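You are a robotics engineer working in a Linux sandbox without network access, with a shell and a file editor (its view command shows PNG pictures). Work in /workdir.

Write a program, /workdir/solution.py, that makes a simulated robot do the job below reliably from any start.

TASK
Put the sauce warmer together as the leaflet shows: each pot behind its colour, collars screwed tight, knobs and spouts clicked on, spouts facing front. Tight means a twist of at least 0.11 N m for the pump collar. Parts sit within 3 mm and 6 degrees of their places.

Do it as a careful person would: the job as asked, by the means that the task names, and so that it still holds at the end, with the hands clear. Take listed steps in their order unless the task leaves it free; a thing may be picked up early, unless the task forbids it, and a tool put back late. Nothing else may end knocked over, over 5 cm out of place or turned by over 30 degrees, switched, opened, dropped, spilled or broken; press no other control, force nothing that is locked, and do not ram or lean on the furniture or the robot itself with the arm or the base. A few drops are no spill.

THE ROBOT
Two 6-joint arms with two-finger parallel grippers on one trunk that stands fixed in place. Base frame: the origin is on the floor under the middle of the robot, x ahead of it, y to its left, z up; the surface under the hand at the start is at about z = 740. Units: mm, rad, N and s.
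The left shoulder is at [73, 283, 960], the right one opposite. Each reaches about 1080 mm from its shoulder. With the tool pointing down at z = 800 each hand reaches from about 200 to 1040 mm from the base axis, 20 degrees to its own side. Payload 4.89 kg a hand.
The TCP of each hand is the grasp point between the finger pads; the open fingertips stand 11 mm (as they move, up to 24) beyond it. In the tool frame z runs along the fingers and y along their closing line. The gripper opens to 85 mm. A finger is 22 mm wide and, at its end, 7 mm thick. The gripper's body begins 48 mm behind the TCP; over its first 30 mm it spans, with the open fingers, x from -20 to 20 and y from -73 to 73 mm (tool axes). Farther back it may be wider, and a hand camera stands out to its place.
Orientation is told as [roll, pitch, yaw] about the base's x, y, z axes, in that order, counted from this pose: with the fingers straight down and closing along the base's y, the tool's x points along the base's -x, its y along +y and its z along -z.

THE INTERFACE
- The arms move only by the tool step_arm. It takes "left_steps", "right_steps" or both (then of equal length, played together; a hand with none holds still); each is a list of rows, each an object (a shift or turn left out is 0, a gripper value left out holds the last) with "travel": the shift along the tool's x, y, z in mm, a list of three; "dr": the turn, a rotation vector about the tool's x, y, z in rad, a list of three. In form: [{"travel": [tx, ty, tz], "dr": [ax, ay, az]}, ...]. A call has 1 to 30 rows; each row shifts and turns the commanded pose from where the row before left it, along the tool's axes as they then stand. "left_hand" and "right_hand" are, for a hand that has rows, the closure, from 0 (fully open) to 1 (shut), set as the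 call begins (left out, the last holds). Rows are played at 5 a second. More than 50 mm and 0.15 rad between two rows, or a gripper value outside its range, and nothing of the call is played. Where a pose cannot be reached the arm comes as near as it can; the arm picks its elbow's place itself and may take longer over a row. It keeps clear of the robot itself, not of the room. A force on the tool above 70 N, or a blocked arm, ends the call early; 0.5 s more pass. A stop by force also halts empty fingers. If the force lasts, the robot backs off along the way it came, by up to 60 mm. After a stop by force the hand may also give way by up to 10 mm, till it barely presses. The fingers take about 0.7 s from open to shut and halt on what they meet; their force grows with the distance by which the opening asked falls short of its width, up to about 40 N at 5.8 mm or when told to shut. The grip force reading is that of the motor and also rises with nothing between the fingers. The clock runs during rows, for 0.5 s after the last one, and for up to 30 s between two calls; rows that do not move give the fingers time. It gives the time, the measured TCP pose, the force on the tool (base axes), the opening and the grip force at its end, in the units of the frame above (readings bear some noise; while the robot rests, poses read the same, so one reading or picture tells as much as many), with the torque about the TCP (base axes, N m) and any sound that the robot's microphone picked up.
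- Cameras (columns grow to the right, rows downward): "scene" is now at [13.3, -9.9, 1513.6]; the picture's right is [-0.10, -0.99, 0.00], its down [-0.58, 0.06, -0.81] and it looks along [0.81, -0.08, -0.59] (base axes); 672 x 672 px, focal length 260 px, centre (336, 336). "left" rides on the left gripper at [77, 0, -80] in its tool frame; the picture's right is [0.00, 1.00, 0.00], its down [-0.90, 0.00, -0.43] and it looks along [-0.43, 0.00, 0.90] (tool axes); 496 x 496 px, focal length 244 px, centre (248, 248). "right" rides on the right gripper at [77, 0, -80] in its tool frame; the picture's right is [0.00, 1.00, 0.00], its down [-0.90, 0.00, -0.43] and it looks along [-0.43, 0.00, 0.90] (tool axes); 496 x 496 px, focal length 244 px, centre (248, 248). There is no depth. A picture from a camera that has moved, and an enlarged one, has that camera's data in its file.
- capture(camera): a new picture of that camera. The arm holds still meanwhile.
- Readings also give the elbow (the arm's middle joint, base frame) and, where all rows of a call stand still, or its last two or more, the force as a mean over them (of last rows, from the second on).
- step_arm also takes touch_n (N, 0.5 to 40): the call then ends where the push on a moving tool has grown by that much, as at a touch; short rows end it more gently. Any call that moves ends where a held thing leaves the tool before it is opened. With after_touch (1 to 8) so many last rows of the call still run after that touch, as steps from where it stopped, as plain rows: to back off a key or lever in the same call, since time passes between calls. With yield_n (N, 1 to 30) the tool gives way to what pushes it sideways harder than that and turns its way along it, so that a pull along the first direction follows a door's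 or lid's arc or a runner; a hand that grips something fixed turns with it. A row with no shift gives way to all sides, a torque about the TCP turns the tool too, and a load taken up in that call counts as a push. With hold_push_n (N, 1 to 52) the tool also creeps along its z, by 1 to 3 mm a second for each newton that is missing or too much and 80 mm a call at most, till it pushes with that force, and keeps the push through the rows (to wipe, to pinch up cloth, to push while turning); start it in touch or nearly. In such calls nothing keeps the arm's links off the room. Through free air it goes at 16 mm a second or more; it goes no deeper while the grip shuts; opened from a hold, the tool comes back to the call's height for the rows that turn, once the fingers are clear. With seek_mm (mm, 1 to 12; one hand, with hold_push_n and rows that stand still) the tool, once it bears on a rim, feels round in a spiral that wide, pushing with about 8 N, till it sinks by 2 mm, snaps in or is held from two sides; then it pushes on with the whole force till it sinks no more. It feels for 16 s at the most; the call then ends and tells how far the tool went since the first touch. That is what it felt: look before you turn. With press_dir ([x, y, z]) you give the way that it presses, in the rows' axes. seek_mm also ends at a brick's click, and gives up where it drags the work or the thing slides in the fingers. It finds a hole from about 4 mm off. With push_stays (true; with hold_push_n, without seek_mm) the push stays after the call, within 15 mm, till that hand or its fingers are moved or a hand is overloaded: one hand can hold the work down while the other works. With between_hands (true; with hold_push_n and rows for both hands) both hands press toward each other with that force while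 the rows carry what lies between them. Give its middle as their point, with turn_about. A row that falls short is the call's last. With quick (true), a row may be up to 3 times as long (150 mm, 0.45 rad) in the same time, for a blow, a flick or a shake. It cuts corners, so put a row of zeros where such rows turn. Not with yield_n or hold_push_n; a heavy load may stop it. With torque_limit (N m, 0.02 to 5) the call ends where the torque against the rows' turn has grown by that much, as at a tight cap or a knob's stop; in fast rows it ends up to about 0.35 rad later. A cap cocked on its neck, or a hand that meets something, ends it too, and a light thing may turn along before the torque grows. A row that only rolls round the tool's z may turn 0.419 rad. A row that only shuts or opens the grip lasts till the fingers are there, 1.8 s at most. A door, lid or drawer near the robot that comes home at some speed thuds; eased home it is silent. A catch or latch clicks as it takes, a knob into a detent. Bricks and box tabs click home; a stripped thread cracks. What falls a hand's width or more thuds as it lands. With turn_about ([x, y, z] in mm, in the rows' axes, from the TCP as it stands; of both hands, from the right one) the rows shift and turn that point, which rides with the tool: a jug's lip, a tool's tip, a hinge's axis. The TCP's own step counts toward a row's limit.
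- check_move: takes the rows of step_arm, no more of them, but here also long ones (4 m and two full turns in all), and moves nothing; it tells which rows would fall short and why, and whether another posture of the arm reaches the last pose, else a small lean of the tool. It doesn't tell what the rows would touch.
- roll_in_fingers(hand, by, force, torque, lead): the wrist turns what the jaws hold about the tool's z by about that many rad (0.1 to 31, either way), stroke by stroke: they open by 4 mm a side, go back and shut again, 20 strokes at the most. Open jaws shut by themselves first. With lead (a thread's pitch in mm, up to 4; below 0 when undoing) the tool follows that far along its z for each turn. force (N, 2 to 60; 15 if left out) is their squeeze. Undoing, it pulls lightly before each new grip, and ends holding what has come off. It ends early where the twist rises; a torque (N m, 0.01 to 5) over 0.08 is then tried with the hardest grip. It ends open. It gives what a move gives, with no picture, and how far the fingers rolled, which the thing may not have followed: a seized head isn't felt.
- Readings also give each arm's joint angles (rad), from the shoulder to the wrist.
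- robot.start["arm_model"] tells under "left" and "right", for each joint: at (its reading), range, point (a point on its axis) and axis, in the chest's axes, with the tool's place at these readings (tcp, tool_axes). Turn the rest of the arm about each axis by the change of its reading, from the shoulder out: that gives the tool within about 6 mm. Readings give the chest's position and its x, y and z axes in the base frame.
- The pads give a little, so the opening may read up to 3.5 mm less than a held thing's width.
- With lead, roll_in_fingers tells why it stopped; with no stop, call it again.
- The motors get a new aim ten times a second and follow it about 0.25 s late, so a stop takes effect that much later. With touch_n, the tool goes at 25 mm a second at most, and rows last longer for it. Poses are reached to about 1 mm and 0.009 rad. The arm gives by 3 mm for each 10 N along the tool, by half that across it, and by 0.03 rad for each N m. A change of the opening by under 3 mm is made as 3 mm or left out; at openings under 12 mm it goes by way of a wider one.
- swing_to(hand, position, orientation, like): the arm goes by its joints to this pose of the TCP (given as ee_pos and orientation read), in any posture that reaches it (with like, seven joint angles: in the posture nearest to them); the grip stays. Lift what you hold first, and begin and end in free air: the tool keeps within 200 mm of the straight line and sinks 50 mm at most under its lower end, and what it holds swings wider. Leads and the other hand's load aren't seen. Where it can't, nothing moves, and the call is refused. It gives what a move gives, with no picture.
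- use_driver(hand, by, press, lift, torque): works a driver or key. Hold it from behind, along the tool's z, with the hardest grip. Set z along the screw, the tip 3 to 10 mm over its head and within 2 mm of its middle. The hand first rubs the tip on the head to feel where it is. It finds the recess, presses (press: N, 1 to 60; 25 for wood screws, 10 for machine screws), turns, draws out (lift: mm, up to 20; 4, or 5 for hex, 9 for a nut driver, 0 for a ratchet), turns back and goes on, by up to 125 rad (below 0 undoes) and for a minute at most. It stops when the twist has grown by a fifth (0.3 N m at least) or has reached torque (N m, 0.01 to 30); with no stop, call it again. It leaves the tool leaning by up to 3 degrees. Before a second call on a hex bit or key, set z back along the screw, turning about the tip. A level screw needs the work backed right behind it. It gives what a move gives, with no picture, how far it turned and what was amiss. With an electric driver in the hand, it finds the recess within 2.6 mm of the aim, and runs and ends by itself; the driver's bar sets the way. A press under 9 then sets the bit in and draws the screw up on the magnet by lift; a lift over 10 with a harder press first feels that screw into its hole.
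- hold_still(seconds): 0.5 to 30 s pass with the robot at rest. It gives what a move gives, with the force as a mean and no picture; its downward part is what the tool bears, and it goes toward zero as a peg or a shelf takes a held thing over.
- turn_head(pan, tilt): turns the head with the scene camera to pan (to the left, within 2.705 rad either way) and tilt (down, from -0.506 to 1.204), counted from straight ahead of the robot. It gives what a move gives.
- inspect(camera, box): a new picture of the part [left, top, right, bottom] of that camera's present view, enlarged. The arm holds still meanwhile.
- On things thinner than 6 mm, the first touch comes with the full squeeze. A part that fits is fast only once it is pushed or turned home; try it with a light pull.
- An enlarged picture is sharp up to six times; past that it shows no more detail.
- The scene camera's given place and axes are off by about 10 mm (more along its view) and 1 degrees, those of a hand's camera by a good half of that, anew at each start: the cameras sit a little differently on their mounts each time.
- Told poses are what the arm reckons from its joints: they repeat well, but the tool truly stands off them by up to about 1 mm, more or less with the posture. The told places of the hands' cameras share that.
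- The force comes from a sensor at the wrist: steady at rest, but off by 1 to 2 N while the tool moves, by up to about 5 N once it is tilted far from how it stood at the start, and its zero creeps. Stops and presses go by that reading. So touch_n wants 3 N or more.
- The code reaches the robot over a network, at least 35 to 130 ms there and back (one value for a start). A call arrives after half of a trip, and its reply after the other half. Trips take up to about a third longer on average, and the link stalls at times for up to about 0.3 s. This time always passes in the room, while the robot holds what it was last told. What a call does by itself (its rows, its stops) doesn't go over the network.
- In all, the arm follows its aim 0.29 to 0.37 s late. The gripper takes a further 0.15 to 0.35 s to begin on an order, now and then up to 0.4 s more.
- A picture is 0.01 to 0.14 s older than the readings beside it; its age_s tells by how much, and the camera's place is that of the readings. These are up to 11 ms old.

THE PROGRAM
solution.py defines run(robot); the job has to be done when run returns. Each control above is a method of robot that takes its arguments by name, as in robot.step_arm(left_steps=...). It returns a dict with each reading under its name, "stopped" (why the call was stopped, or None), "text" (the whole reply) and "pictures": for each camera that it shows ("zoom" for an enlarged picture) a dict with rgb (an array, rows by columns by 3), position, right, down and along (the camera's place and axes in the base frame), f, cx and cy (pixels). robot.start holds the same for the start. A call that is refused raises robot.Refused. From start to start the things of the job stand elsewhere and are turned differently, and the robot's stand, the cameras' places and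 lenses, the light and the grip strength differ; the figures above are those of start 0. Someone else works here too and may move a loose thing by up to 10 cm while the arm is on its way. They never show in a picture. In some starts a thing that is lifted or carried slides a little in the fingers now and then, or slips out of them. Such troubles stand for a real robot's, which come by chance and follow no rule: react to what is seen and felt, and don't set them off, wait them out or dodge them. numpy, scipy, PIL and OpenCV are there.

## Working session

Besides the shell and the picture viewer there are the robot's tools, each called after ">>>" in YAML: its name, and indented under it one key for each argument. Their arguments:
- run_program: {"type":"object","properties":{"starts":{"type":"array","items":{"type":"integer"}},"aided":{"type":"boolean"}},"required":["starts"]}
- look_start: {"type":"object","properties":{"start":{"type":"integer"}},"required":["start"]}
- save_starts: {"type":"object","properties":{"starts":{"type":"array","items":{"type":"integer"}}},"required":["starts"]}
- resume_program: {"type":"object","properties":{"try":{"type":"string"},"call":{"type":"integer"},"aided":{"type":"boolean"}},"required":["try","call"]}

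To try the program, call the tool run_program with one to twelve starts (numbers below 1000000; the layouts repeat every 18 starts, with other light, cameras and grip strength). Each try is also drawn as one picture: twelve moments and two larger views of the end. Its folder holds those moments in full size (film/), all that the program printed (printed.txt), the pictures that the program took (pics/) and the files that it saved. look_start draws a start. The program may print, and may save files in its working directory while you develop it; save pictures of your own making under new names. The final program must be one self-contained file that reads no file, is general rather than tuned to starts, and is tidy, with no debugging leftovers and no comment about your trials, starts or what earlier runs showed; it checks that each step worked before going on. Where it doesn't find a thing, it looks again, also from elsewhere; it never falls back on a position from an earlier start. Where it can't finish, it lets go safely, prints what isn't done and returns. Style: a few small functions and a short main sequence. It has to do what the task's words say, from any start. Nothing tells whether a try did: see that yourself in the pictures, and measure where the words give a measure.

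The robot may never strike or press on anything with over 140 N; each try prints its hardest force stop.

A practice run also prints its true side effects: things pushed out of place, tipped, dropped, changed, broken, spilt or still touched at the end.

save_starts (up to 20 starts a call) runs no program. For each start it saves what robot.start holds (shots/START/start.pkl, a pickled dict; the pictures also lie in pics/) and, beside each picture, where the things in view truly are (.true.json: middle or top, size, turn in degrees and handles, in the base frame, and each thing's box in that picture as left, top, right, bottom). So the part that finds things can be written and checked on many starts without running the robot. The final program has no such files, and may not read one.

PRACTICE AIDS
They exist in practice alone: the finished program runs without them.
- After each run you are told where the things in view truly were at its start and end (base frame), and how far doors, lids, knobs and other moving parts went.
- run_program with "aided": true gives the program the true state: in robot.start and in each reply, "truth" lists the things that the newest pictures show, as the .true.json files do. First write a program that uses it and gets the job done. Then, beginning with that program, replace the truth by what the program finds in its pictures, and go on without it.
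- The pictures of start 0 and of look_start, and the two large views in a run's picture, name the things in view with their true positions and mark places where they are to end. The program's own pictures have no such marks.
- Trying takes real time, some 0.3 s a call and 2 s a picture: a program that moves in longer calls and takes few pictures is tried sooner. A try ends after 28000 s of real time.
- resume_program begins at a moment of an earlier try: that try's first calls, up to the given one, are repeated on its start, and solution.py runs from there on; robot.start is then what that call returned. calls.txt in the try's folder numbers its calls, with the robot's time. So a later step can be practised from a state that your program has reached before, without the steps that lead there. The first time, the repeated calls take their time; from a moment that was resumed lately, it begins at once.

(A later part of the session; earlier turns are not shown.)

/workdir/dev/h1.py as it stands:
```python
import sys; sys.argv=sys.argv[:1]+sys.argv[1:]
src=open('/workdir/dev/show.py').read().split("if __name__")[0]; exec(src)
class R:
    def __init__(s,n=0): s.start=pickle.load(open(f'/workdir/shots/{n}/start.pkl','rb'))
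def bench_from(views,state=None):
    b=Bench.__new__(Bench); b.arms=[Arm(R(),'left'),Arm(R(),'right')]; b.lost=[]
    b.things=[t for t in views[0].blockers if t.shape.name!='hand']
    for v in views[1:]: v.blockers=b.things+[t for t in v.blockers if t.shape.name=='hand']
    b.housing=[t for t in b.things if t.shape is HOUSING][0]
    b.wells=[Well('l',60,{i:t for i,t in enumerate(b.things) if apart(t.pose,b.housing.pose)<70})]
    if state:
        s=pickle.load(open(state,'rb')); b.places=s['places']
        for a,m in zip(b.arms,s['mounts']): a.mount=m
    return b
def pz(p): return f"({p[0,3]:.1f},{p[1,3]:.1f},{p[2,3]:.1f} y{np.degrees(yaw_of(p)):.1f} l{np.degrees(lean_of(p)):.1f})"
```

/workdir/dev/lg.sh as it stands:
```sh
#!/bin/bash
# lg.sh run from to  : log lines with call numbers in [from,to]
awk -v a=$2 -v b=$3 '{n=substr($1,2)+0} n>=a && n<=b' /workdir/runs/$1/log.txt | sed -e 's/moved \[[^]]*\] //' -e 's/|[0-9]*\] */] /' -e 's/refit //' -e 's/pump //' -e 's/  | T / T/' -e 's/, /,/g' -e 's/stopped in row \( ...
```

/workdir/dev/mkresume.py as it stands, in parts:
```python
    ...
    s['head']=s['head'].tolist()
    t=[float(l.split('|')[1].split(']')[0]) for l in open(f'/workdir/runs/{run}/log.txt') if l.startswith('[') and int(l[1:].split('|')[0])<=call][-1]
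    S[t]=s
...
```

```bash
cd /workdir; dev/lg.sh 030_start44 411 445 230 | grep -v TRUTH; echo; dev/lg.sh 030_start49 433 475 230 | grep -v TRUTH
```

```text
[411] body 123 (812.3,187.0,757.7 y3.8 l0.1) q0.95 
[411] spout 124 (778.3,184.9,857.0 y3.5 l0.0) q0.89 
[411] > install spout right
[411] > pick_up left cost 0.3 tilt 0.00 world 0.00 w9 at [-0.  0. 25.] yaw -0.14 spin 0.0 (791.6,405.4,764.0 y-8.3 l0.0)
[412] . l 1 hand=0.67 [782.6,173.7,983.7] F [0.8,1.2,0.3] M -0.01 w 28.1 
[413] . l 12 [793.1,405.9,901.9] F [1.1,0.9,0.3] M 0.0 w 28.1 
[414] spout 125 (791.8,405.8,764.1 y-8.1 l0.1) q0.87 
[415] . l 4 [792.1,405.7,841.4] F [0.5,0.3,0.6] M 0.0 w 28.1 
[416] spout 126 (791.8,405.7,764.2 y-8.1 l0.1) q0.87 
[417] . l 2 [792.1,405.7,841.6] F [0.7,0.4,0.5] M -0.01 w 28.1 
[418] . l 11 touch=4 [791.7,405.8,812.9] F [-0.6,0.4,1.0] M 0.01 w 28.1 
[419] . l 1 hand=1.0 [791.7,405.8,813.0] F [-0.4,0.3,1.3] M 0.0 w 8.6 
[420] . l 4 [791.3,405.6,842.7] F [0.2,1.2,-0.3] M -0.01 w 8.6 
[421] . l 17 [785.0,83.8,955.0] F [-0.2,0.9,-0.1] M 0.01 w 8.6 
[422] see_held spout 127 (784.3,84.0,907.0 y4.1 l0.4) q0.91 
[423] body 128 (818.8,68.4,757.9 y3.9 l0.1) q0.92 
[424] . l 4 [784.7,65.4,931.9] F [0.6,1.3,-0.1] M 0.0 w 8.6 
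[425] . l 2 [785.1,65.7,924.3] F [0.9,1.6,0.5] M 0.0 w 8.6 
[426] . l 9 touch=4 [784.8,65.2,918.6] F [0.8,0.5,0.5] M 0.0 w 8.6 row5 TOUCH
[427] . l 3 hold=8 seek=4 [782.9,70.3,906.3] F [1.2,-0.3,7.5] M -0.02 w 8.6 the left tool went since the first touch: [-1.8,4.8,-0.8]
[428] . l 16 touch=32 [783.8,70.5,903.4] F [-1.9,0.7,3.5] M 0.0 w 8.6 heard: snap; row16 TOUCH
[429] . l 2 [783.8,70.5,903.4] F [0.4,0.7,-2.0] M -0.01 w 8.6 
[430] . l 1 hand=0.67 [783.9,70.4,904.2] F [0.2,0.6,0.5] M -0.01 w 28.1 
[431] . l 5 [784.0,70.6,964.0] F [1.4,0.1,0.0] M -0.01 w 28.1 
[432] spout 129 (783.8,70.9,857.1 y2.7 l0.0) q0.92 
[432] > aim_spout 
[433] . l 8 [787.2,58.4,984.3] F [0.3,2.1,0.4] M -0.02 w 28.1 
[434] body 130 (818.0,68.8,757.8 y4.2 l0.0) q0.83 
[434] spout 131 (784.0,70.5,857.1 y2.6 l0.0) q0.83 
[434] > lay_hold spout
[435] . l 1 hand=0.67 [787.2,58.5,984.3] F [0.0,1.8,0.2] M -0.02 w 28.1 
[436] . l 9 [784.0,71.1,950.5] F [0.0,1.6,1.5] M 0.0 w 28.1 
[437] body 132 (818.1,68.9,758.0 y4.0 l0.1) q0.95 
[437] spout 133 (783.9,70.6,857.4 y2.6 l0.1) q0.85 
[438] . l 16 touch=4 [784.2,71.0,906.4] F [0.8,1.2,0.9] M 0.0 w 28.1 
[439] . l 1 hand=1.0 [784.3,70.9,906.5] F [1.2,0.7,0.7] M 0.0 w 8.6 
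[440] . l 5 [783.6,67.0,906.7] F [0.6,2.5,0.4] M 0.03 w 8.6 
[441] . l 1 hand=0.67 [783.5,66.0,906.4] F [0.6,0.8,0.3] M -0.02 w 28.1 
[442] . l 4 [784.1,66.5,956.2] F [0.7,0.2,-0.2] M 0.0 w 28.1 
[443] . l 8 [787.0,54.9,984.1] F [0.0,0.9,0.3] M -0.01 w 28.1 
[444] body 134 (817.3,65.9,757.9 y4.9 l0.0) q0.87 
[444] spout 135 (783.3,66.7,857.1 y4.2 l0.0) q0.89 
[444] > lay_hold spout
[445] . l 1 hand=0.67 [787.0,54.9,984.1] F [0.0,1.0,0.3] M 0.0 w 28.1 

[433] body 124 (837.5,33.6,757.5 y15.9 l0.1) q0.91 
[433] spout 125 (804.8,23.6,856.7 y17.1 l0.0) q0.93 
[433] > install spout right
[433] > pick_up right cost 0.3 tilt 0.00 world 0.00 w9 at [-0.  0. 25.] yaw -0.11 spin 0.0 (761.1,-358.3,764.0 y-6.2 l0.0)
[434] . r 1 hand=0.67 [378.4,-599.2,1053.8] F [-0.6,-0.1,-0.2] M -0.03 w 27.6 
[435] . l 24 [378.2,599.0,1056.3] F [0.6,-0.4,0.3] M 0.0 w 27.6 
[436] . r 18 [760.7,-358.5,901.1] F [0.1,0.2,-0.7] M -0.03 w 27.6 
[437] spout 126 (760.7,-358.5,764.1 y-6.6 l0.0) q0.90 
[438] . r 4 [760.7,-358.4,842.0] F [0.5,0.3,-0.2] M 0.01 w 27.6 
[439] spout 127 (760.8,-358.2,764.1 y-6.6 l0.0) q0.85 
[440] . r 2 [760.6,-357.8,842.2] F [0.2,0.4,-0.5] M -0.01 w 27.6 
[441] . r 11 touch=4 [760.7,-358.3,812.9] F [-0.5,0.0,0.3] M -0.02 w 27.6 
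[442] . r 1 hand=1.0 [760.7,-358.4,812.9] F [-0.3,-0.4,0.2] M -0.02 w 8.8 
[443] . r 4 [760.7,-358.3,842.6] F [-0.1,0.2,-1.1] M -0.03 w 8.8 
[444] . r 15 [846.3,-108.0,955.3] F [-0.3,0.0,-0.3] M -0.01 w 8.8 
[445] see_held spout 128 (846.1,-108.1,907.4 y16.1 l0.2) q0.93 
[446] body 129 (873.3,-80.7,757.6 y17.7 l0.1) q0.83 
[447] . r 4 [840.4,-91.6,931.6] F [-0.1,0.2,0.1] M -0.01 w 8.8 
[448] . r 2 [841.2,-90.3,924.4] F [0.1,0.6,0.1] M 0.0 w 8.8 
[449] . r 9 touch=4 [840.6,-90.9,918.8] F [-0.1,0.2,-0.6] M -0.02 w 8.8 row5 TOUCH
[450] . r 3 hold=8 seek=4 [838.0,-87.5,906.2] F [-3.7,2.2,6.9] M -0.02 w 8.8 the right tool went since the first touch: [-2.5,2.7,-0.7]
[451] . r 17 touch=32 [839.2,-87.2,904.4] F [-2.8,0.0,3.0] M -0.01 w 8.8 heard: snap; row17 TOUCH
[452] . r 1 hand=0.67 [840.3,-86.7,903.1] F [-1.3,0.1,0.0] M 0.01 w 27.6 
[453] . r 5 [840.0,-86.9,962.9] F [-0.7,0.4,0.1] M -0.02 w 27.6 
[454] spout 130 (840.0,-86.9,856.8 y17.4 l0.1) q0.92 
[454] > aim_spout 
[455] . r 5 [835.6,-92.3,999.3] F [-0.5,1.0,-0.2] M 0.01 w 27.6 
[456] body 131 (873.4,-80.0,757.6 y18.3 l0.1) q0.85 
[456] spout 132 (839.9,-86.9,856.9 y17.6 l0.0) q0.89 
[456] > lay_hold spout
[457] . r 1 hand=0.67 [835.6,-92.3,999.1] F [-0.4,0.8,-0.2] M 0.0 w 27.6 
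[458] . r 9 [831.1,-90.0,953.6] F [-0.9,0.2,0.0] M -0.03 w 27.6 
[459] body 133 (873.6,-80.4,757.8 y18.2 l0.2) q0.87 
[459] spout 134 (839.8,-87.2,857.1 y17.5 l0.1) q0.90 
[460] . r 17 touch=4 [831.5,-89.3,908.4] F [-0.1,0.7,0.5] M -0.05 w 27.6 
[461] . r 1 hand=1.0 [831.5,-89.4,908.4] F [-0.2,0.1,0.5] M -0.06 w 8.8 
[462] . r 5 [831.3,-91.1,909.0] F [-2.7,2.6,1.3] M 0.09 w 8.8 
[463] . r 1 hand=0.67 [831.3,-91.0,908.9] F [-0.3,0.6,-0.5] M -0.04 w 28.0 
[464] . r 4 [832.1,-91.8,958.3] F [-0.6,0.6,0.3] M -0.05 w 28.0 
[465] . r 8 [836.6,-95.5,999.1] F [-0.3,0.5,-0.2] M -0.03 w 28.0 
[466] body 135 (873.1,-81.0,757.7 y17.9 l0.2) q0.85 
[466] spout 136 (839.5,-87.9,857.0 y17.8 l0.0) q0.89 
[466] > lay_hold spout
[467] . r 1 hand=0.67 [836.7,-95.5,999.0] F [0.0,0.1,-0.6] M -0.03 w 28.0 
[468] . r 7 [839.8,-87.6,951.2] F [-0.5,0.8,0.4] M -0.01 w 28.0 
[469] body 137 (873.2,-81.4,757.7 y18.4 l0.1) q0.91 
[469] spout 138 (839.5,-88.2,857.2 y17.6 l0.1) q0.91 
[470] . r 16 touch=4 [838.9,-87.7,906.1] F [-1.2,0.1,-0.7] M 0.0 w 28.0 
[471] . r 1 hand=1.0 [838.9,-87.8,906.2] F [-1.3,-0.6,-0.4] M -0.01 w 8.8 
[472] . r 5 [839.3,-89.6,906.7] F [-3.8,3.9,0.6] M 0.13 w 8.8 
[473] . r 1 hand=0.67 [839.2,-89.5,906.7] F [-0.8,0.9,0.0] M -0.02 w 28.0 
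[474] . r 4 [839.9,-91.1,955.6] F [0.3,0.1,-0.7] M -0.03 w 28.0 
[475] . r 6 [836.1,-95.8,1000.1] F [-0.7,1.2,0.4] M -0.02 w 28.0 
```

```bash
cd /workdir; for r in runs/0{2,3}*; do grep -H -B2 -A3 "seek=" $r/log.txt 2>/dev/null | sed -e 's/runs\///' -e 's/\/log.txt//' -e 's/, /,/g' -e 's/stopped in row \([0-9]*\) ([a-z ]*):/row\1/' -e 's/the [a-z]* tool went since the first touch/went/' | cut -c1-200; done | head -150
```

```text
023_start29-[882|1776]    . l 2 [791.1,151.1,925.4] F [-0.2,1.5,0.5] M -0.01 w 8.9 
023_start29-[883|1777]    . l 9 touch=4 [790.0,150.8,917.7] F [-0.3,1.5,0.1] M 0.0 w 8.9 row5 TOUCH
023_start29:[884|1795]    . l 3 hold=8 seek=4 [789.7,149.6,906.4] F [1.1,-0.1,8.0] M -0.02 w 8.9 went: [-0.3,-1.2,-0.2]
023_start29-[885|1799]    . l 16 touch=32 [790.4,149.6,904.2] F [-0.9,1.7,4.5] M -0.01 w 8.9 heard: snap; row16 TOUCH
023_start29-[886|1800]    . l 2 [790.3,149.7,904.3] F [0.1,1.5,-1.5] M -0.01 w 8.9 
023_start29-[887|1801]    . l 1 hand=0.67 [790.4,149.5,905.2] F [-0.2,1.8,0.2] M -0.02 w 27.6 
023_start32-[750|1660]    . r 2 [814.6,-85.1,924.9] F [-1.0,1.0,-1.3] M 0.01 w 8.8 
023_start32-[751|1661]    . r 9 touch=4 [814.4,-85.4,917.8] F [-1.8,0.4,-1.7] M -0.01 w 8.8 row5 TOUCH
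023_start32:[752|1679]    . r 3 hold=8 seek=4 [812.2,-88.4,906.7] F [-0.7,4.0,5.4] M 0.0 w 8.8 went: [-2.0,-3.1,-0.3]
023_start32-[753|1683]    . r 17 touch=32 [813.5,-87.4,904.1] F [-1.6,1.4,2.4] M -0.01 w 8.8 heard: snap; row16 TOUCH
023_start32-[754|1684]    . r 1 hand=0.67 [813.5,-87.4,902.9] F [-1.1,1.1,-1.1] M 0.01 w 27.6 
023_start32-[755|1686]    . r 5 [813.4,-87.3,962.7] F [-1.7,0.6,-2.0] M -0.01 w 27.6 
023_start34-[1045|2419]    . l 2 [836.4,29.0,926.6] F [0.4,0.8,1.0] M -0.02 w 8.8 
023_start34-[1046|2420]    . l 9 touch=4 [836.6,29.2,920.5] F [0.4,0.5,1.3] M -0.01 w 8.8 row4 TOUCH
023_start34:[1047|2438]    . l 3 hold=8 seek=4 [836.5,29.1,908.4] F [-2.8,4.7,9.8] M 0.01 w 8.8 went: [0.4,0.0,-0.6]
023_start34-[1048|2442]    . l 17 touch=32 [836.8,28.9,903.4] F [-6.6,5.6,38.2] M 0.06 w 8.8 heard: snap
023_start34-[1049|2444]    . l 6 [837.3,28.0,903.6] F [-1.9,3.0,6.6] M 0.07 w 8.8 
023_start34-[1050|2446]    . l 1 hand=0.67 [837.2,28.1,903.6] F [0.3,0.3,1.9] M -0.02 w 28.0 
024_start37-[1039|2273]    . l 2 [820.5,128.2,925.3] F [-0.8,-0.6,-1.1] M -0.01 w 8.8 
024_start37-[1040|2274]    . l 9 touch=4 [820.9,128.2,919.6] F [-1.5,-0.8,-0.5] M -0.02 w 8.8 row5 TOUCH
024_start37:[1041|2292]    . l 3 hold=8 seek=4 [819.6,130.1,907.7] F [0.0,2.5,6.0] M 0.0 w 8.8 went: [-1.0,1.4,-0.8]
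024_start37-[1042|2296]    . l 17 touch=32 [820.8,130.2,904.4] F [-2.7,0.3,2.2] M 0.0 w 8.8 heard: snap; row17 TOUCH
024_start37-[1043|2298]    . l 1 hand=0.67 [820.7,130.3,903.2] F [-0.5,-0.1,-0.8] M 0.0 w 28.1 
024_start37-[1044|2300]    . l 5 [820.7,130.3,963.4] F [-0.4,-0.9,-1.5] M -0.03 w 28.1 
024_start38-[786|1743]    . r 2 [775.4,9.1,923.4] F [0.1,0.0,-0.2] M 0.01 w 8.9 stops so far: 1
024_start38-[787|1745]    . r 9 touch=4 [775.5,9.3,917.2] F [0.5,-0.4,-0.3] M -0.01 w 8.9 stops so far: 1; row5 TOUCH
024_start38:[788|1763]    . r 3 hold=8 seek=4 [774.1,7.8,905.4] F [2.1,1.0,8.0] M 0.02 w 8.9 went: [-1.4,-1.4,-1.1]; stops so far: 1
024_start38-[789|1767]    . r 16 touch=32 [774.7,8.1,902.6] F [-0.6,-0.5,2.9] M 0.0 w 8.9 heard: snap; stops so far: 1; row16 TOUCH
024_start38-[790|1768]    . r 1 hand=0.67 [774.5,8.2,901.8] F [0.4,-0.2,0.1] M 0.01 w 28.1 stops so far: 1
024_start38-[791|1770]    . r 5 [774.4,8.2,961.7] F [0.4,0.3,-0.1] M -0.01 w 28.1 stops so far: 1
024_start40-[559|1011]    . l 2 [766.4,118.8,924.4] F [0.7,0.2,0.1] M 0.02 w 9.1 
024_start40-[560|1012]    . l 9 touch=4 [766.6,118.3,917.6] F [1.0,0.1,-0.2] M 0.01 w 9.1 row5 TOUCH
024_start40:[561|1030]    . l 3 hold=8 seek=4 [770.1,113.8,905.7] F [-2.1,2.1,7.1] M 0.02 w 8.7 went: [3.8,-4.7,-0.4]
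024_start40-[562|1034]    . l 16 touch=32 [770.2,113.3,904.1] F [-2.7,0.5,5.2] M 0.09 w 8.7 heard: snap; row14 TOUCH
024_start40-[563|1035]    . l 2 [770.2,113.5,904.3] F [0.5,0.4,-0.3] M 0.04 w 8.7 
024_start40-[564|1036]    . l 1 hand=0.67 [770.2,113.1,905.2] F [0.6,-0.4,1.1] M 0.0 w 27.6 
030_start44-[425|848]    . l 2 [785.1,65.7,924.3] F [0.9,1.6,0.5] M 0.0 w 8.6 
030_start44-[426|850]    . l 9 touch=4 [784.8,65.2,918.6] F [0.8,0.5,0.5] M 0.0 w 8.6 row5 TOUCH
030_start44:[427|868]    . l 3 hold=8 seek=4 [782.9,70.3,906.3] F [1.2,-0.3,7.5] M -0.02 w 8.6 went: [-1.8,4.8,-0.8]
030_start44-[428|872]    . l 16 touch=32 [783.8,70.5,903.4] F [-1.9,0.7,3.5] M 0.0 w 8.6 heard: snap; row16 TOUCH
030_start44-[429|873]    . l 2 [783.8,70.5,903.4] F [0.4,0.7,-2.0] M -0.01 w 8.6 
030_start44-[430|874]    . l 1 hand=0.67 [783.9,70.4,904.2] F [0.2,0.6,0.5] M -0.01 w 28.1 
030_start45-[499|1026]    . r 2 [851.2,-18.9,928.4] F [-0.8,1.8,0.4] M -0.07 w 8.9 
030_start45-[500|1028]    . r 9 touch=4 [851.6,-18.7,921.6] F [-1.2,1.7,-0.2] M -0.07 w 8.9 row5 TOUCH
030_start45:[501|1046]    . r 3 hold=8 seek=4 [850.3,-17.5,909.0] F [-0.9,1.0,8.3] M -0.06 w 8.9 went: [-1.1,1.2,-1.5]
030_start45-[502|1050]    . r 16 touch=32 [850.5,-17.9,903.2] F [-4.0,-0.7,32.9] M -0.09 w 8.9 heard: snap
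030_start45-[503|1052]    . r 6 [850.9,-17.8,903.4] F [0.2,1.0,8.2] M -0.05 w 8.9 
030_start45-[504|1054]    . r 1 hand=0.67 [850.9,-17.9,903.4] F [-1.0,1.5,0.3] M -0.05 w 28.1 
030_start48-[482|970]    . r 2 [852.3,-34.5,925.3] F [0.0,-0.1,0.2] M 0.05 w 8.8 
030_start48-[483|972]    . r 9 touch=4 [851.8,-34.5,919.7] F [-0.3,0.2,0.0] M 0.01 w 8.8 row4 TOUCH
030_start48:[484|990]    . r 3 hold=8 seek=4 [850.3,-31.9,906.7] F [-4.3,2.3,8.4] M 0.02 w 8.8 went: [-1.1,2.4,-1.0]
030_start48-[485|994]    . r 16 touch=32 [851.2,-32.3,903.4] F [-7.4,0.4,38.7] M 0.1 w 8.8 heard: snap
030_start48-[486|995]    . r 6 [851.6,-32.6,903.6] F [-2.1,2.9,7.7] M 0.09 w 8.8 
030_start48-[487|997]    . r 1 hand=0.67 [851.5,-32.5,903.6] F [-0.4,0.2,1.0] M 0.03 w 27.9 
030_start49-[448|899]    . r 2 [841.2,-90.3,924.4] F [0.1,0.6,0.1] M 0.0 w 8.8 
030_start49-[449|901]    . r 9 touch=4 [840.6,-90.9,918.8] F [-0.1,0.2,-0.6] M -0.02 w 8.8 row5 TOUCH
030_start49:[450|919]    . r 3 hold=8 seek=4 [838.0,-87.5,906.2] F [-3.7,2.2,6.9] M -0.02 w 8.8 went: [-2.5,2.7,-0.7]
030_start49-[451|923]    . r 17 touch=32 [839.2,-87.2,904.4] F [-2.8,0.0,3.0] M -0.01 w 8.8 heard: snap; row17 TOUCH
030_start49-[452|924]    . r 1 hand=0.67 [840.3,-86.7,903.1] F [-1.3,0.1,0.0] M 0.01 w 27.6 
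030_start49-[453|926]    . r 5 [840.0,-86.9,962.9] F [-0.7,0.4,0.1] M -0.02 w 27.6 
030_start51-[439|903]    . l 2 [866.6,243.5,926.8] F [2.1,0.4,-0.5] M -0.05 w 8.9 
030_start51-[440|905]    . l 9 touch=4 [866.5,243.6,920.1] F [1.8,0.4,-0.5] M -0.07 w 8.9 row5 TOUCH
030_start51:[441|923]    . l 3 hold=8 seek=4 [861.4,244.0,908.4] F [3.6,-0.9,5.2] M -0.09 w 8.9 went: [-4.8,0.2,-0.6]
030_start51-[442|927]    . l 16 touch=32 [861.9,244.3,901.1] F [2.6,-0.2,31.7] M -0.07 w 8.9 heard: snap
030_start51-[443|929]    . l 5 [862.3,244.3,901.4] F [4.2,-1.0,5.2] M -0.12 w 8.9 
030_start51-[444|930]    . l 1 hand=0.67 [862.4,244.2,901.5] F [2.0,0.7,-0.7] M -0.07 w 28.1 
```

```bash
cd /workdir; for r in runs/0*; do grep -H -B1 -A2 "seek=.*sank\|seek=.*gave\|seek=.*held from" $r/log.txt 2>/dev/null | sed -e 's/runs\///' -e 's/\/log.txt//' -e 's/, /,/g' -e 's/stopped in row \([0-9]*\) ([a-z ]*):/row\1/' -e 's/the [a-z]* tool went since the first touch/went/' | cut -c1-220; done | head -90; echo; cat runs/0*/log.txt | grep -c "seek="; cat runs/0*/log.txt | grep "seek=" | grep -o "touch: \[[^]]*\].*" | sed -e 's/touch: \[[^]]*\]//' | sort | uniq -c | sort -rn | head
```

```text
017_start1-[159|299]    . l 19 touch=4 [850.6,127.5,958.0] F [-0.4,-0.2,0.4] M 0.02 w 18.9 row5 TOUCH
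017_start1:[160|309]    . l 3 hold=8 seek=4 [850.5,123.1,904.6] F [-0.4,0.2,1.4] M 0.01 w 18.9 went: [0.1,-4.5,-53.4]; row3 it sank and bears again,or is held from two sides
017_start1-[161|310]    . l 1 hand=0.53 [850.5,123.1,904.5] F [-0.7,0.1,0.3] M 0.02 w 40.3 
017_start1-[162|312]    . l 5 [850.5,123.0,963.9] F [0.0,0.0,0.0] M 0.0 w 40.3 
--
017_start1-[430|815]    . l 9 touch=4 [820.7,134.1,921.5] F [-0.2,0.1,0.3] M 0.0 w 8.7 row4 TOUCH
017_start1:[431|820]    . l 3 hold=8 seek=4 [821.1,132.2,908.1] F [-0.1,0.1,1.6] M 0.01 w 8.7 went: [0.6,-2.1,-13.6]; row3 it sank and bears again,or is held from two sides
017_start1-[432|824]    . l 17 touch=32 [822.5,131.5,903.8] F [-1.0,0.3,3.2] M 0.01 w 8.7 heard: snap; row17 TOUCH
017_start1-[433|825]    . l 2 [822.4,131.5,903.8] F [-0.1,0.2,-1.7] M 0.01 w 8.7 
--
017_start1-[451|851]    . l 8 touch=4 [878.6,239.7,946.0] F [-0.3,0.2,1.1] M 0.01 w 33.5 row4 TOUCH
017_start1:[452|858]    . l 3 hold=8 seek=4 [881.4,241.2,935.2] F [-0.9,0.5,1.5] M 0.0 w 33.5 went: [2.7,1.4,-10.3]; row3 it sank and bears again,or is held from two sides
017_start1-[453|862]    . l 13 touch=25 [882.3,240.8,933.4] F [-1.6,0.6,25.3] M -0.01 w 33.5 heard: snap
017_start1-[454|863]    . l 5 [882.5,241.1,933.8] F [-0.9,0.3,7.1] M -0.01 w 33.5 
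017_start17-[465|934]    . l 9 touch=4 [820.7,212.8,922.5] F [0.5,0.8,0.3] M -0.04 w 9.0 row4 TOUCH
017_start17:[466|940]    . l 3 hold=8 seek=4 [817.8,213.0,908.8] F [0.0,0.7,0.8] M -0.04 w 9.0 went: [-2.7,0.1,-13.6]; row3 it sank and bears again,or is held from two sides
017_start17-[467|944]    . l 17 touch=32 [818.1,213.1,903.6] F [-1.5,0.1,1.7] M -0.03 w 9.0 heard: snap; row17 TOUCH
017_start17-[468|946]    . l 1 hand=0.67 [818.1,213.1,903.6] F [0.4,0.9,0.3] M -0.05 w 27.5 
--
017_start17-[485|968]    . l 9 touch=4 [818.6,86.8,920.5] F [0.1,0.1,0.3] M 0.0 w 9.0 row4 TOUCH
017_start17:[486|974]    . l 3 hold=8 seek=4 [816.2,88.4,907.0] F [-0.5,0.5,1.3] M -0.02 w 9.0 went: [-2.3,1.6,-13.6]; row3 it sank and bears again,or is held from two sides
017_start17-[487|978]    . l 17 touch=32 [816.7,88.3,903.6] F [0.1,0.8,4.3] M -0.01 w 9.0 heard: snap; row16 TOUCH
017_start17-[488|979]    . l 2 [816.6,88.3,903.7] F [1.2,0.3,-1.4] M 0.01 w 9.0 
--
017_start17-[527|1050]    . l 8 touch=4 [850.4,89.8,947.5] F [0.0,0.7,1.6] M -0.02 w 33.3 row5 TOUCH
017_start17:[528|1058]    . l 3 hold=8 seek=4 [847.6,89.3,936.8] F [0.1,0.8,1.5] M -0.01 w 33.3 went: [-2.9,-1.3,-10.5]; row3 it sank and bears again,or is held from two sides
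017_start17-[529|1061]    . l 13 touch=25 [848.6,88.7,935.5] F [-0.4,0.2,3.3] M -0.02 w 33.3 heard: snap; row13 TOUCH
017_start17-[530|1062]    . l 2 [848.4,88.6,935.6] F [-0.6,0.2,0.6] M 0.0 w 33.3 
017_start3-[169|315]    . l 19 touch=4 [872.0,116.7,956.9] F [0.5,0.3,0.7] M 0.01 w 18.3 row4 TOUCH
017_start3:[170|322]    . l 3 hold=8 seek=4 [870.5,115.3,904.0] F [-0.1,0.3,0.5] M 0.01 w 18.3 went: [-1.4,-1.3,-52.7]; row3 it sank and bears again,or is held from two sides
017_start3-[171|323]    . l 1 hand=0.53 [870.5,115.3,904.0] F [0.2,0.9,0.0] M 0.0 w 40.3 
017_start3-[172|325]    . l 5 [870.8,115.1,963.7] F [0.0,-0.1,-1.3] M 0.02 w 40.3 
--
017_start3-[428|840]    . l 9 touch=4 [811.0,227.0,921.8] F [0.5,0.4,0.4] M 0.03 w 8.7 row4 TOUCH
017_start3:[429|845]    . l 3 hold=8 seek=4 [810.5,223.7,908.1] F [0.1,0.4,1.3] M 0.01 w 8.7 went: [-0.3,-3.2,-13.6]; row3 it sank and bears again,or is held from two sides
017_start3-[430|850]    . l 17 touch=32 [812.4,223.5,902.4] F [-1.4,1.1,2.2] M 0.0 w 8.7 heard: snap; row17 TOUCH
017_start3-[431|851]    . l 1 hand=0.67 [812.4,223.4,901.4] F [0.4,0.2,-0.4] M 0.01 w 28.1 
--
017_start3-[448|874]    . l 9 touch=4 [842.6,102.4,920.0] F [0.0,0.6,0.8] M 0.02 w 8.7 row4 TOUCH
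017_start3:[449|881]    . l 3 hold=8 seek=4 [839.9,103.8,906.2] F [0.5,0.8,1.3] M 0.02 w 8.7 went: [-2.5,1.3,-13.5]; row3 it sank and bears again,or is held from two sides
017_start3-[450|884]    . l 17 touch=32 [840.7,103.9,903.1] F [-1.9,0.6,3.2] M 0.02 w 8.7 heard: snap; row17 TOUCH
017_start3-[451|886]    . l 2 [840.6,103.9,903.0] F [-0.2,0.3,0.6] M 0.03 w 8.7 
017_start5-[570|1144]    . l 9 touch=4 [778.2,125.2,920.7] F [0.1,0.7,2.4] M 0.01 w 8.8 row4 TOUCH
017_start5:[571|1148]    . l 3 hold=8 seek=4 [778.5,127.2,907.2] F [0.2,0.5,3.3] M 0.01 w 8.8 went: [0.4,1.9,-13.4]; row3 it sank and bears again,or is held from two sides
017_start5-[572|1152]    . l 17 touch=32 [779.7,127.3,904.0] F [0.3,0.9,4.8] M 0.02 w 8.8 heard: snap; row16 TOUCH
017_start5-[573|1153]    . l 2 [778.9,127.3,904.2] F [1.4,0.8,-0.8] M 0.03 w 8.8 

42
     31 
     10 ; stopped in row 3 (left hand): it sank and bears again, or is held from two sides
      1 ; stops so far: 1
```

```bash
cd /workdir; dev/lg.sh 030_start49 475 505 200 | grep -v TRUTH | grep -v "hand=\|touch="
```

```text
[475] . r 6 [836.1,-95.8,1000.1] F [-0.7,1.2,0.4] M -0.02 w 28.0 
[476] body 139 (872.7,-81.9,757.6 y18.5 l0.1) q0.85 
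[476] spout 140 (839.1,-89.4,857.1 y18.5 l0.0) q0.87 
[476] > lay_hold spout
[478] . r 7 [839.2,-89.5,950.9] F [-0.4,-0.1,0.1] M -0.02 w 28.0 
[479] body 141 (872.7,-82.0,757.6 y18.2 l0.1) q0.92 
[479] spout 142 (839.0,-89.4,857.3 y18.5 l0.1) q0.89 
[482] . r 4 [839.2,-90.0,906.4] F [-3.2,3.2,0.3] M 0.09 w 8.8 
[484] . r 4 [839.8,-91.8,956.5] F [0.1,0.8,-1.3] M -0.03 w 28.0 
[485] . r 6 [835.8,-97.3,999.5] F [-0.5,0.2,-0.1] M -0.02 w 28.0 
[486] body 143 (872.1,-82.7,757.6 y18.7 l0.2) q0.88 
[486] spout 144 (838.6,-90.9,857.2 y19.8 l0.0) q0.92 
[486] > lay_hold spout
[488] . r 7 [838.9,-90.8,950.9] F [-0.1,0.3,0.5] M 0.0 w 28.0 
[489] body 145 (872.2,-82.8,757.6 y18.9 l0.2) q0.90 
[489] spout 146 (838.6,-91.0,857.4 y19.9 l0.1) q0.94 
[492] . r 4 [838.4,-91.1,907.2] F [-3.8,4.3,0.4] M 0.14 w 9.1 
[494] . r 4 [839.1,-91.9,956.4] F [-0.6,0.4,-0.7] M -0.02 w 28.0 
[494] !!! TROUBLE the spout does not turn to the front
[494] > back_off 
[496] . r 5 [839.1,-91.9,996.3] F [0.5,0.2,-0.6] M -0.03 w 44.1 
[497] . r 24 [380.5,-600.2,1056.9] F [-0.9,0.4,0.3] M 0.0 w 44.1 
[498] > review 
[499] housing 147 (853.0,-23.6,740.4 y17.2 l0.1) q0.98 
[500] draining block 148 (766.8,-306.6,740.0 y-6.4 l0.0) q0.82 
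[501] draining block 149 (713.6,261.6,740.0 y13.4 l0.1) q0.87 
[502] knob 150 (638.6,138.6,739.9 y0.1 l0.1) q0.96 
[503] knob 151 (678.0,-198.1,739.9 y-0.5 l0.1) q0.97 
[503] > take_stock 
[503] > install spout right
[503] > aim_spout 
[504] . r 22 [835.5,-97.8,999.7] F [-0.2,-0.3,0.4] M -0.02 w 44.1 
[505] body 152 (872.2,-82.7,757.6 y18.5 l0.2) q0.89 
[505] spout 153 (838.5,-90.4,857.3 y18.9 l0.0) q0.86 
[505] > lay_hold spout
```

```bash
cd /workdir; ls -la runs/030_start46 | head -30; cat runs/030_start46/printed.txt; tail -5 runs/030_start46/calls.txt; tail -22 runs/030_start46/log.txt | cut -c1-200; cat dev/i5.py; ls /sys/fs/cgroup | head -30
```

```text
total 1204
drwxr-xr-x  5 agent agent    4096 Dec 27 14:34 .
drwxr-xr-x 97 agent agent    4096 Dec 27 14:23 ..
-rw-r--r--  1 agent agent    2829 Jan  1  1970 calls.txt
drwxr-xr-x  2 agent agent    4096 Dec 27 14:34 film
-rw-r--r--  1 agent agent 1018702 Jan  1  1970 film.png
-rw-r--r--  1 agent agent   11670 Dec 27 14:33 log.txt
drwxr-xr-x  2 agent agent    4096 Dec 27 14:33 pics
-rw-r--r--  1 agent agent      72 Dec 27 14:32 printed.txt
-rw-r--r--  1 agent agent   84349 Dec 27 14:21 solution.py
-rw-r--r--  1 agent agent   28402 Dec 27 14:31 state_109.pkl
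-rw-r--r--  1 agent agent   28396 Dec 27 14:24 state_35.pkl
-rw-r--r--  1 agent agent   28399 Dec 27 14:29 state_88.pkl
drwxr-xr-x  2 agent agent    4096 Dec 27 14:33 v
Trouble with the left pump body: the fingers do not hold the pump body.
142 242.2 s inspect
143 242.4 s inspect
144 242.6 s inspect
145 242.7 s inspect
146 242.9 s inspect
[120|229] !!! TROUBLE the fingers do not hold the pump body
[120|229] > back_off 
[121|231]    . l 1 hand=0.81 [881.6, 481.3, 897.3] F [0.4, 0.2, -0.1] M -0.05 w 15.9 
[122|233]    . l 5 [881.6, 481.2, 937.2] F [0.3, -0.1, 0.0] M -0.04 w 15.9 
[123|237]    . l 19 [380.4, 599.8, 1054.0] F [0.8, -0.3, -0.1] M -0.01 w 15.9 
[124|237] > review 
[125|237]   refit housing 44 (874.7,19.9,739.5 y-2.4 l0.1) moved [ 0.17 -0.04  0.03] q0.98 
[126|237]   refit draining block 45 (793.9,326.1,739.9 y9.7 l0.0) moved [-0.06 -0.01 -0.06] q0.90 
[127|237]   refit draining block 46 (773.8,-233.1,740.0 y14.2 l0.0) moved [-0.06  0.15 -0.  ] q0.80 
[128|237]   refit pump body 47 (972.8,-421.5,740.0 y6.9 l0.1) moved [-0.22  0.01  0.03] q0.83 
[129|237]   refit spring 48 (951.5,-295.7,740.0 y-0.0 l0.1) moved [-0.98  0.38 -0.03] q0.88 
[130|237]   refit spring 49 (1053.5,302.4,740.0 y0.0 l0.0) moved [0.83 0.34 0.02] q0.85 
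[131|237]   refit plunger 50 (773.9,-233.0,744.0 y14.3 l0.0) moved [ 0.04 -0.01 -0.01] q0.90 
[132|237]   refit plunger 51 (793.9,326.2,744.0 y9.6 l0.0) moved [ 0.01 -0.   -0.01] q0.95 
[133|237]   refit collar 52 (735.0,-14.9,740.0 y0.2 l0.0) moved [ 0.12  0.01 -0.03] q1.00 
[134|237]   refit collar 53 (718.6,83.8,740.0 y-0.0 l0.0) moved [0.11 0.02 0.01] q0.98 
[135|237]   refit spout 54 (785.0,377.4,764.0 y9.8 l0.1) moved [-0.12 -0.07  0.01] q0.89 
[136|237]   refit spout 55 (786.6,-283.5,764.0 y14.4 l0.1) moved [-0.13  0.11  0.01] q0.92 
[137|237]   refit knob 56 (674.2,-84.0,739.9 y-0.2 l0.1) moved [ 0.04 -0.02 -0.07] q0.94 
[138|237]   refit knob 57 (685.7,215.7,739.9 y0.2 l0.1) moved [ 0.07  0.02 -0.06] q0.97 
[138|237] > take_stock 
[146|237] sights [58, 59, 60, 61, 62, 63, 64, 65]
exec(open('/workdir/dev/h1.py').read())
import resource,faulthandler
faulthandler.dump_traceback_later(200,exit=True)
S=[load('030_start46',n)[1][0] for n in range(58,66)]
s=pickle.load(open(sorted(glob.glob('/workdir/runs/030_start46/state_*.pkl'),key=lambda f:int(f.split('_')[-1][:-4]))[-1],'rb'))
b=Bench.__new__(Bench); b.arms=[Arm(R(),'left'),Arm(R(),'right')]; b.things=[Thing(SH[n],p) for n,p,c,w in s['things']]; b.wells=[]
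x=[t for t in b.things if t.shape is BODY and t.place[1]>0][0]; b.lost=[]; b.forget(x)
t0=time.time(); gather(b,S,BODY); print(time.time()-t0,[pz(t.pose) for t in b.things if t.shape is BODY],resource.getrusage(resource.RUSAGE_SELF).ru_maxrss/1e3)
blkio
cpu
cpuacct
cpuset
devices
freezer
memory
pids
systemd
unified
```

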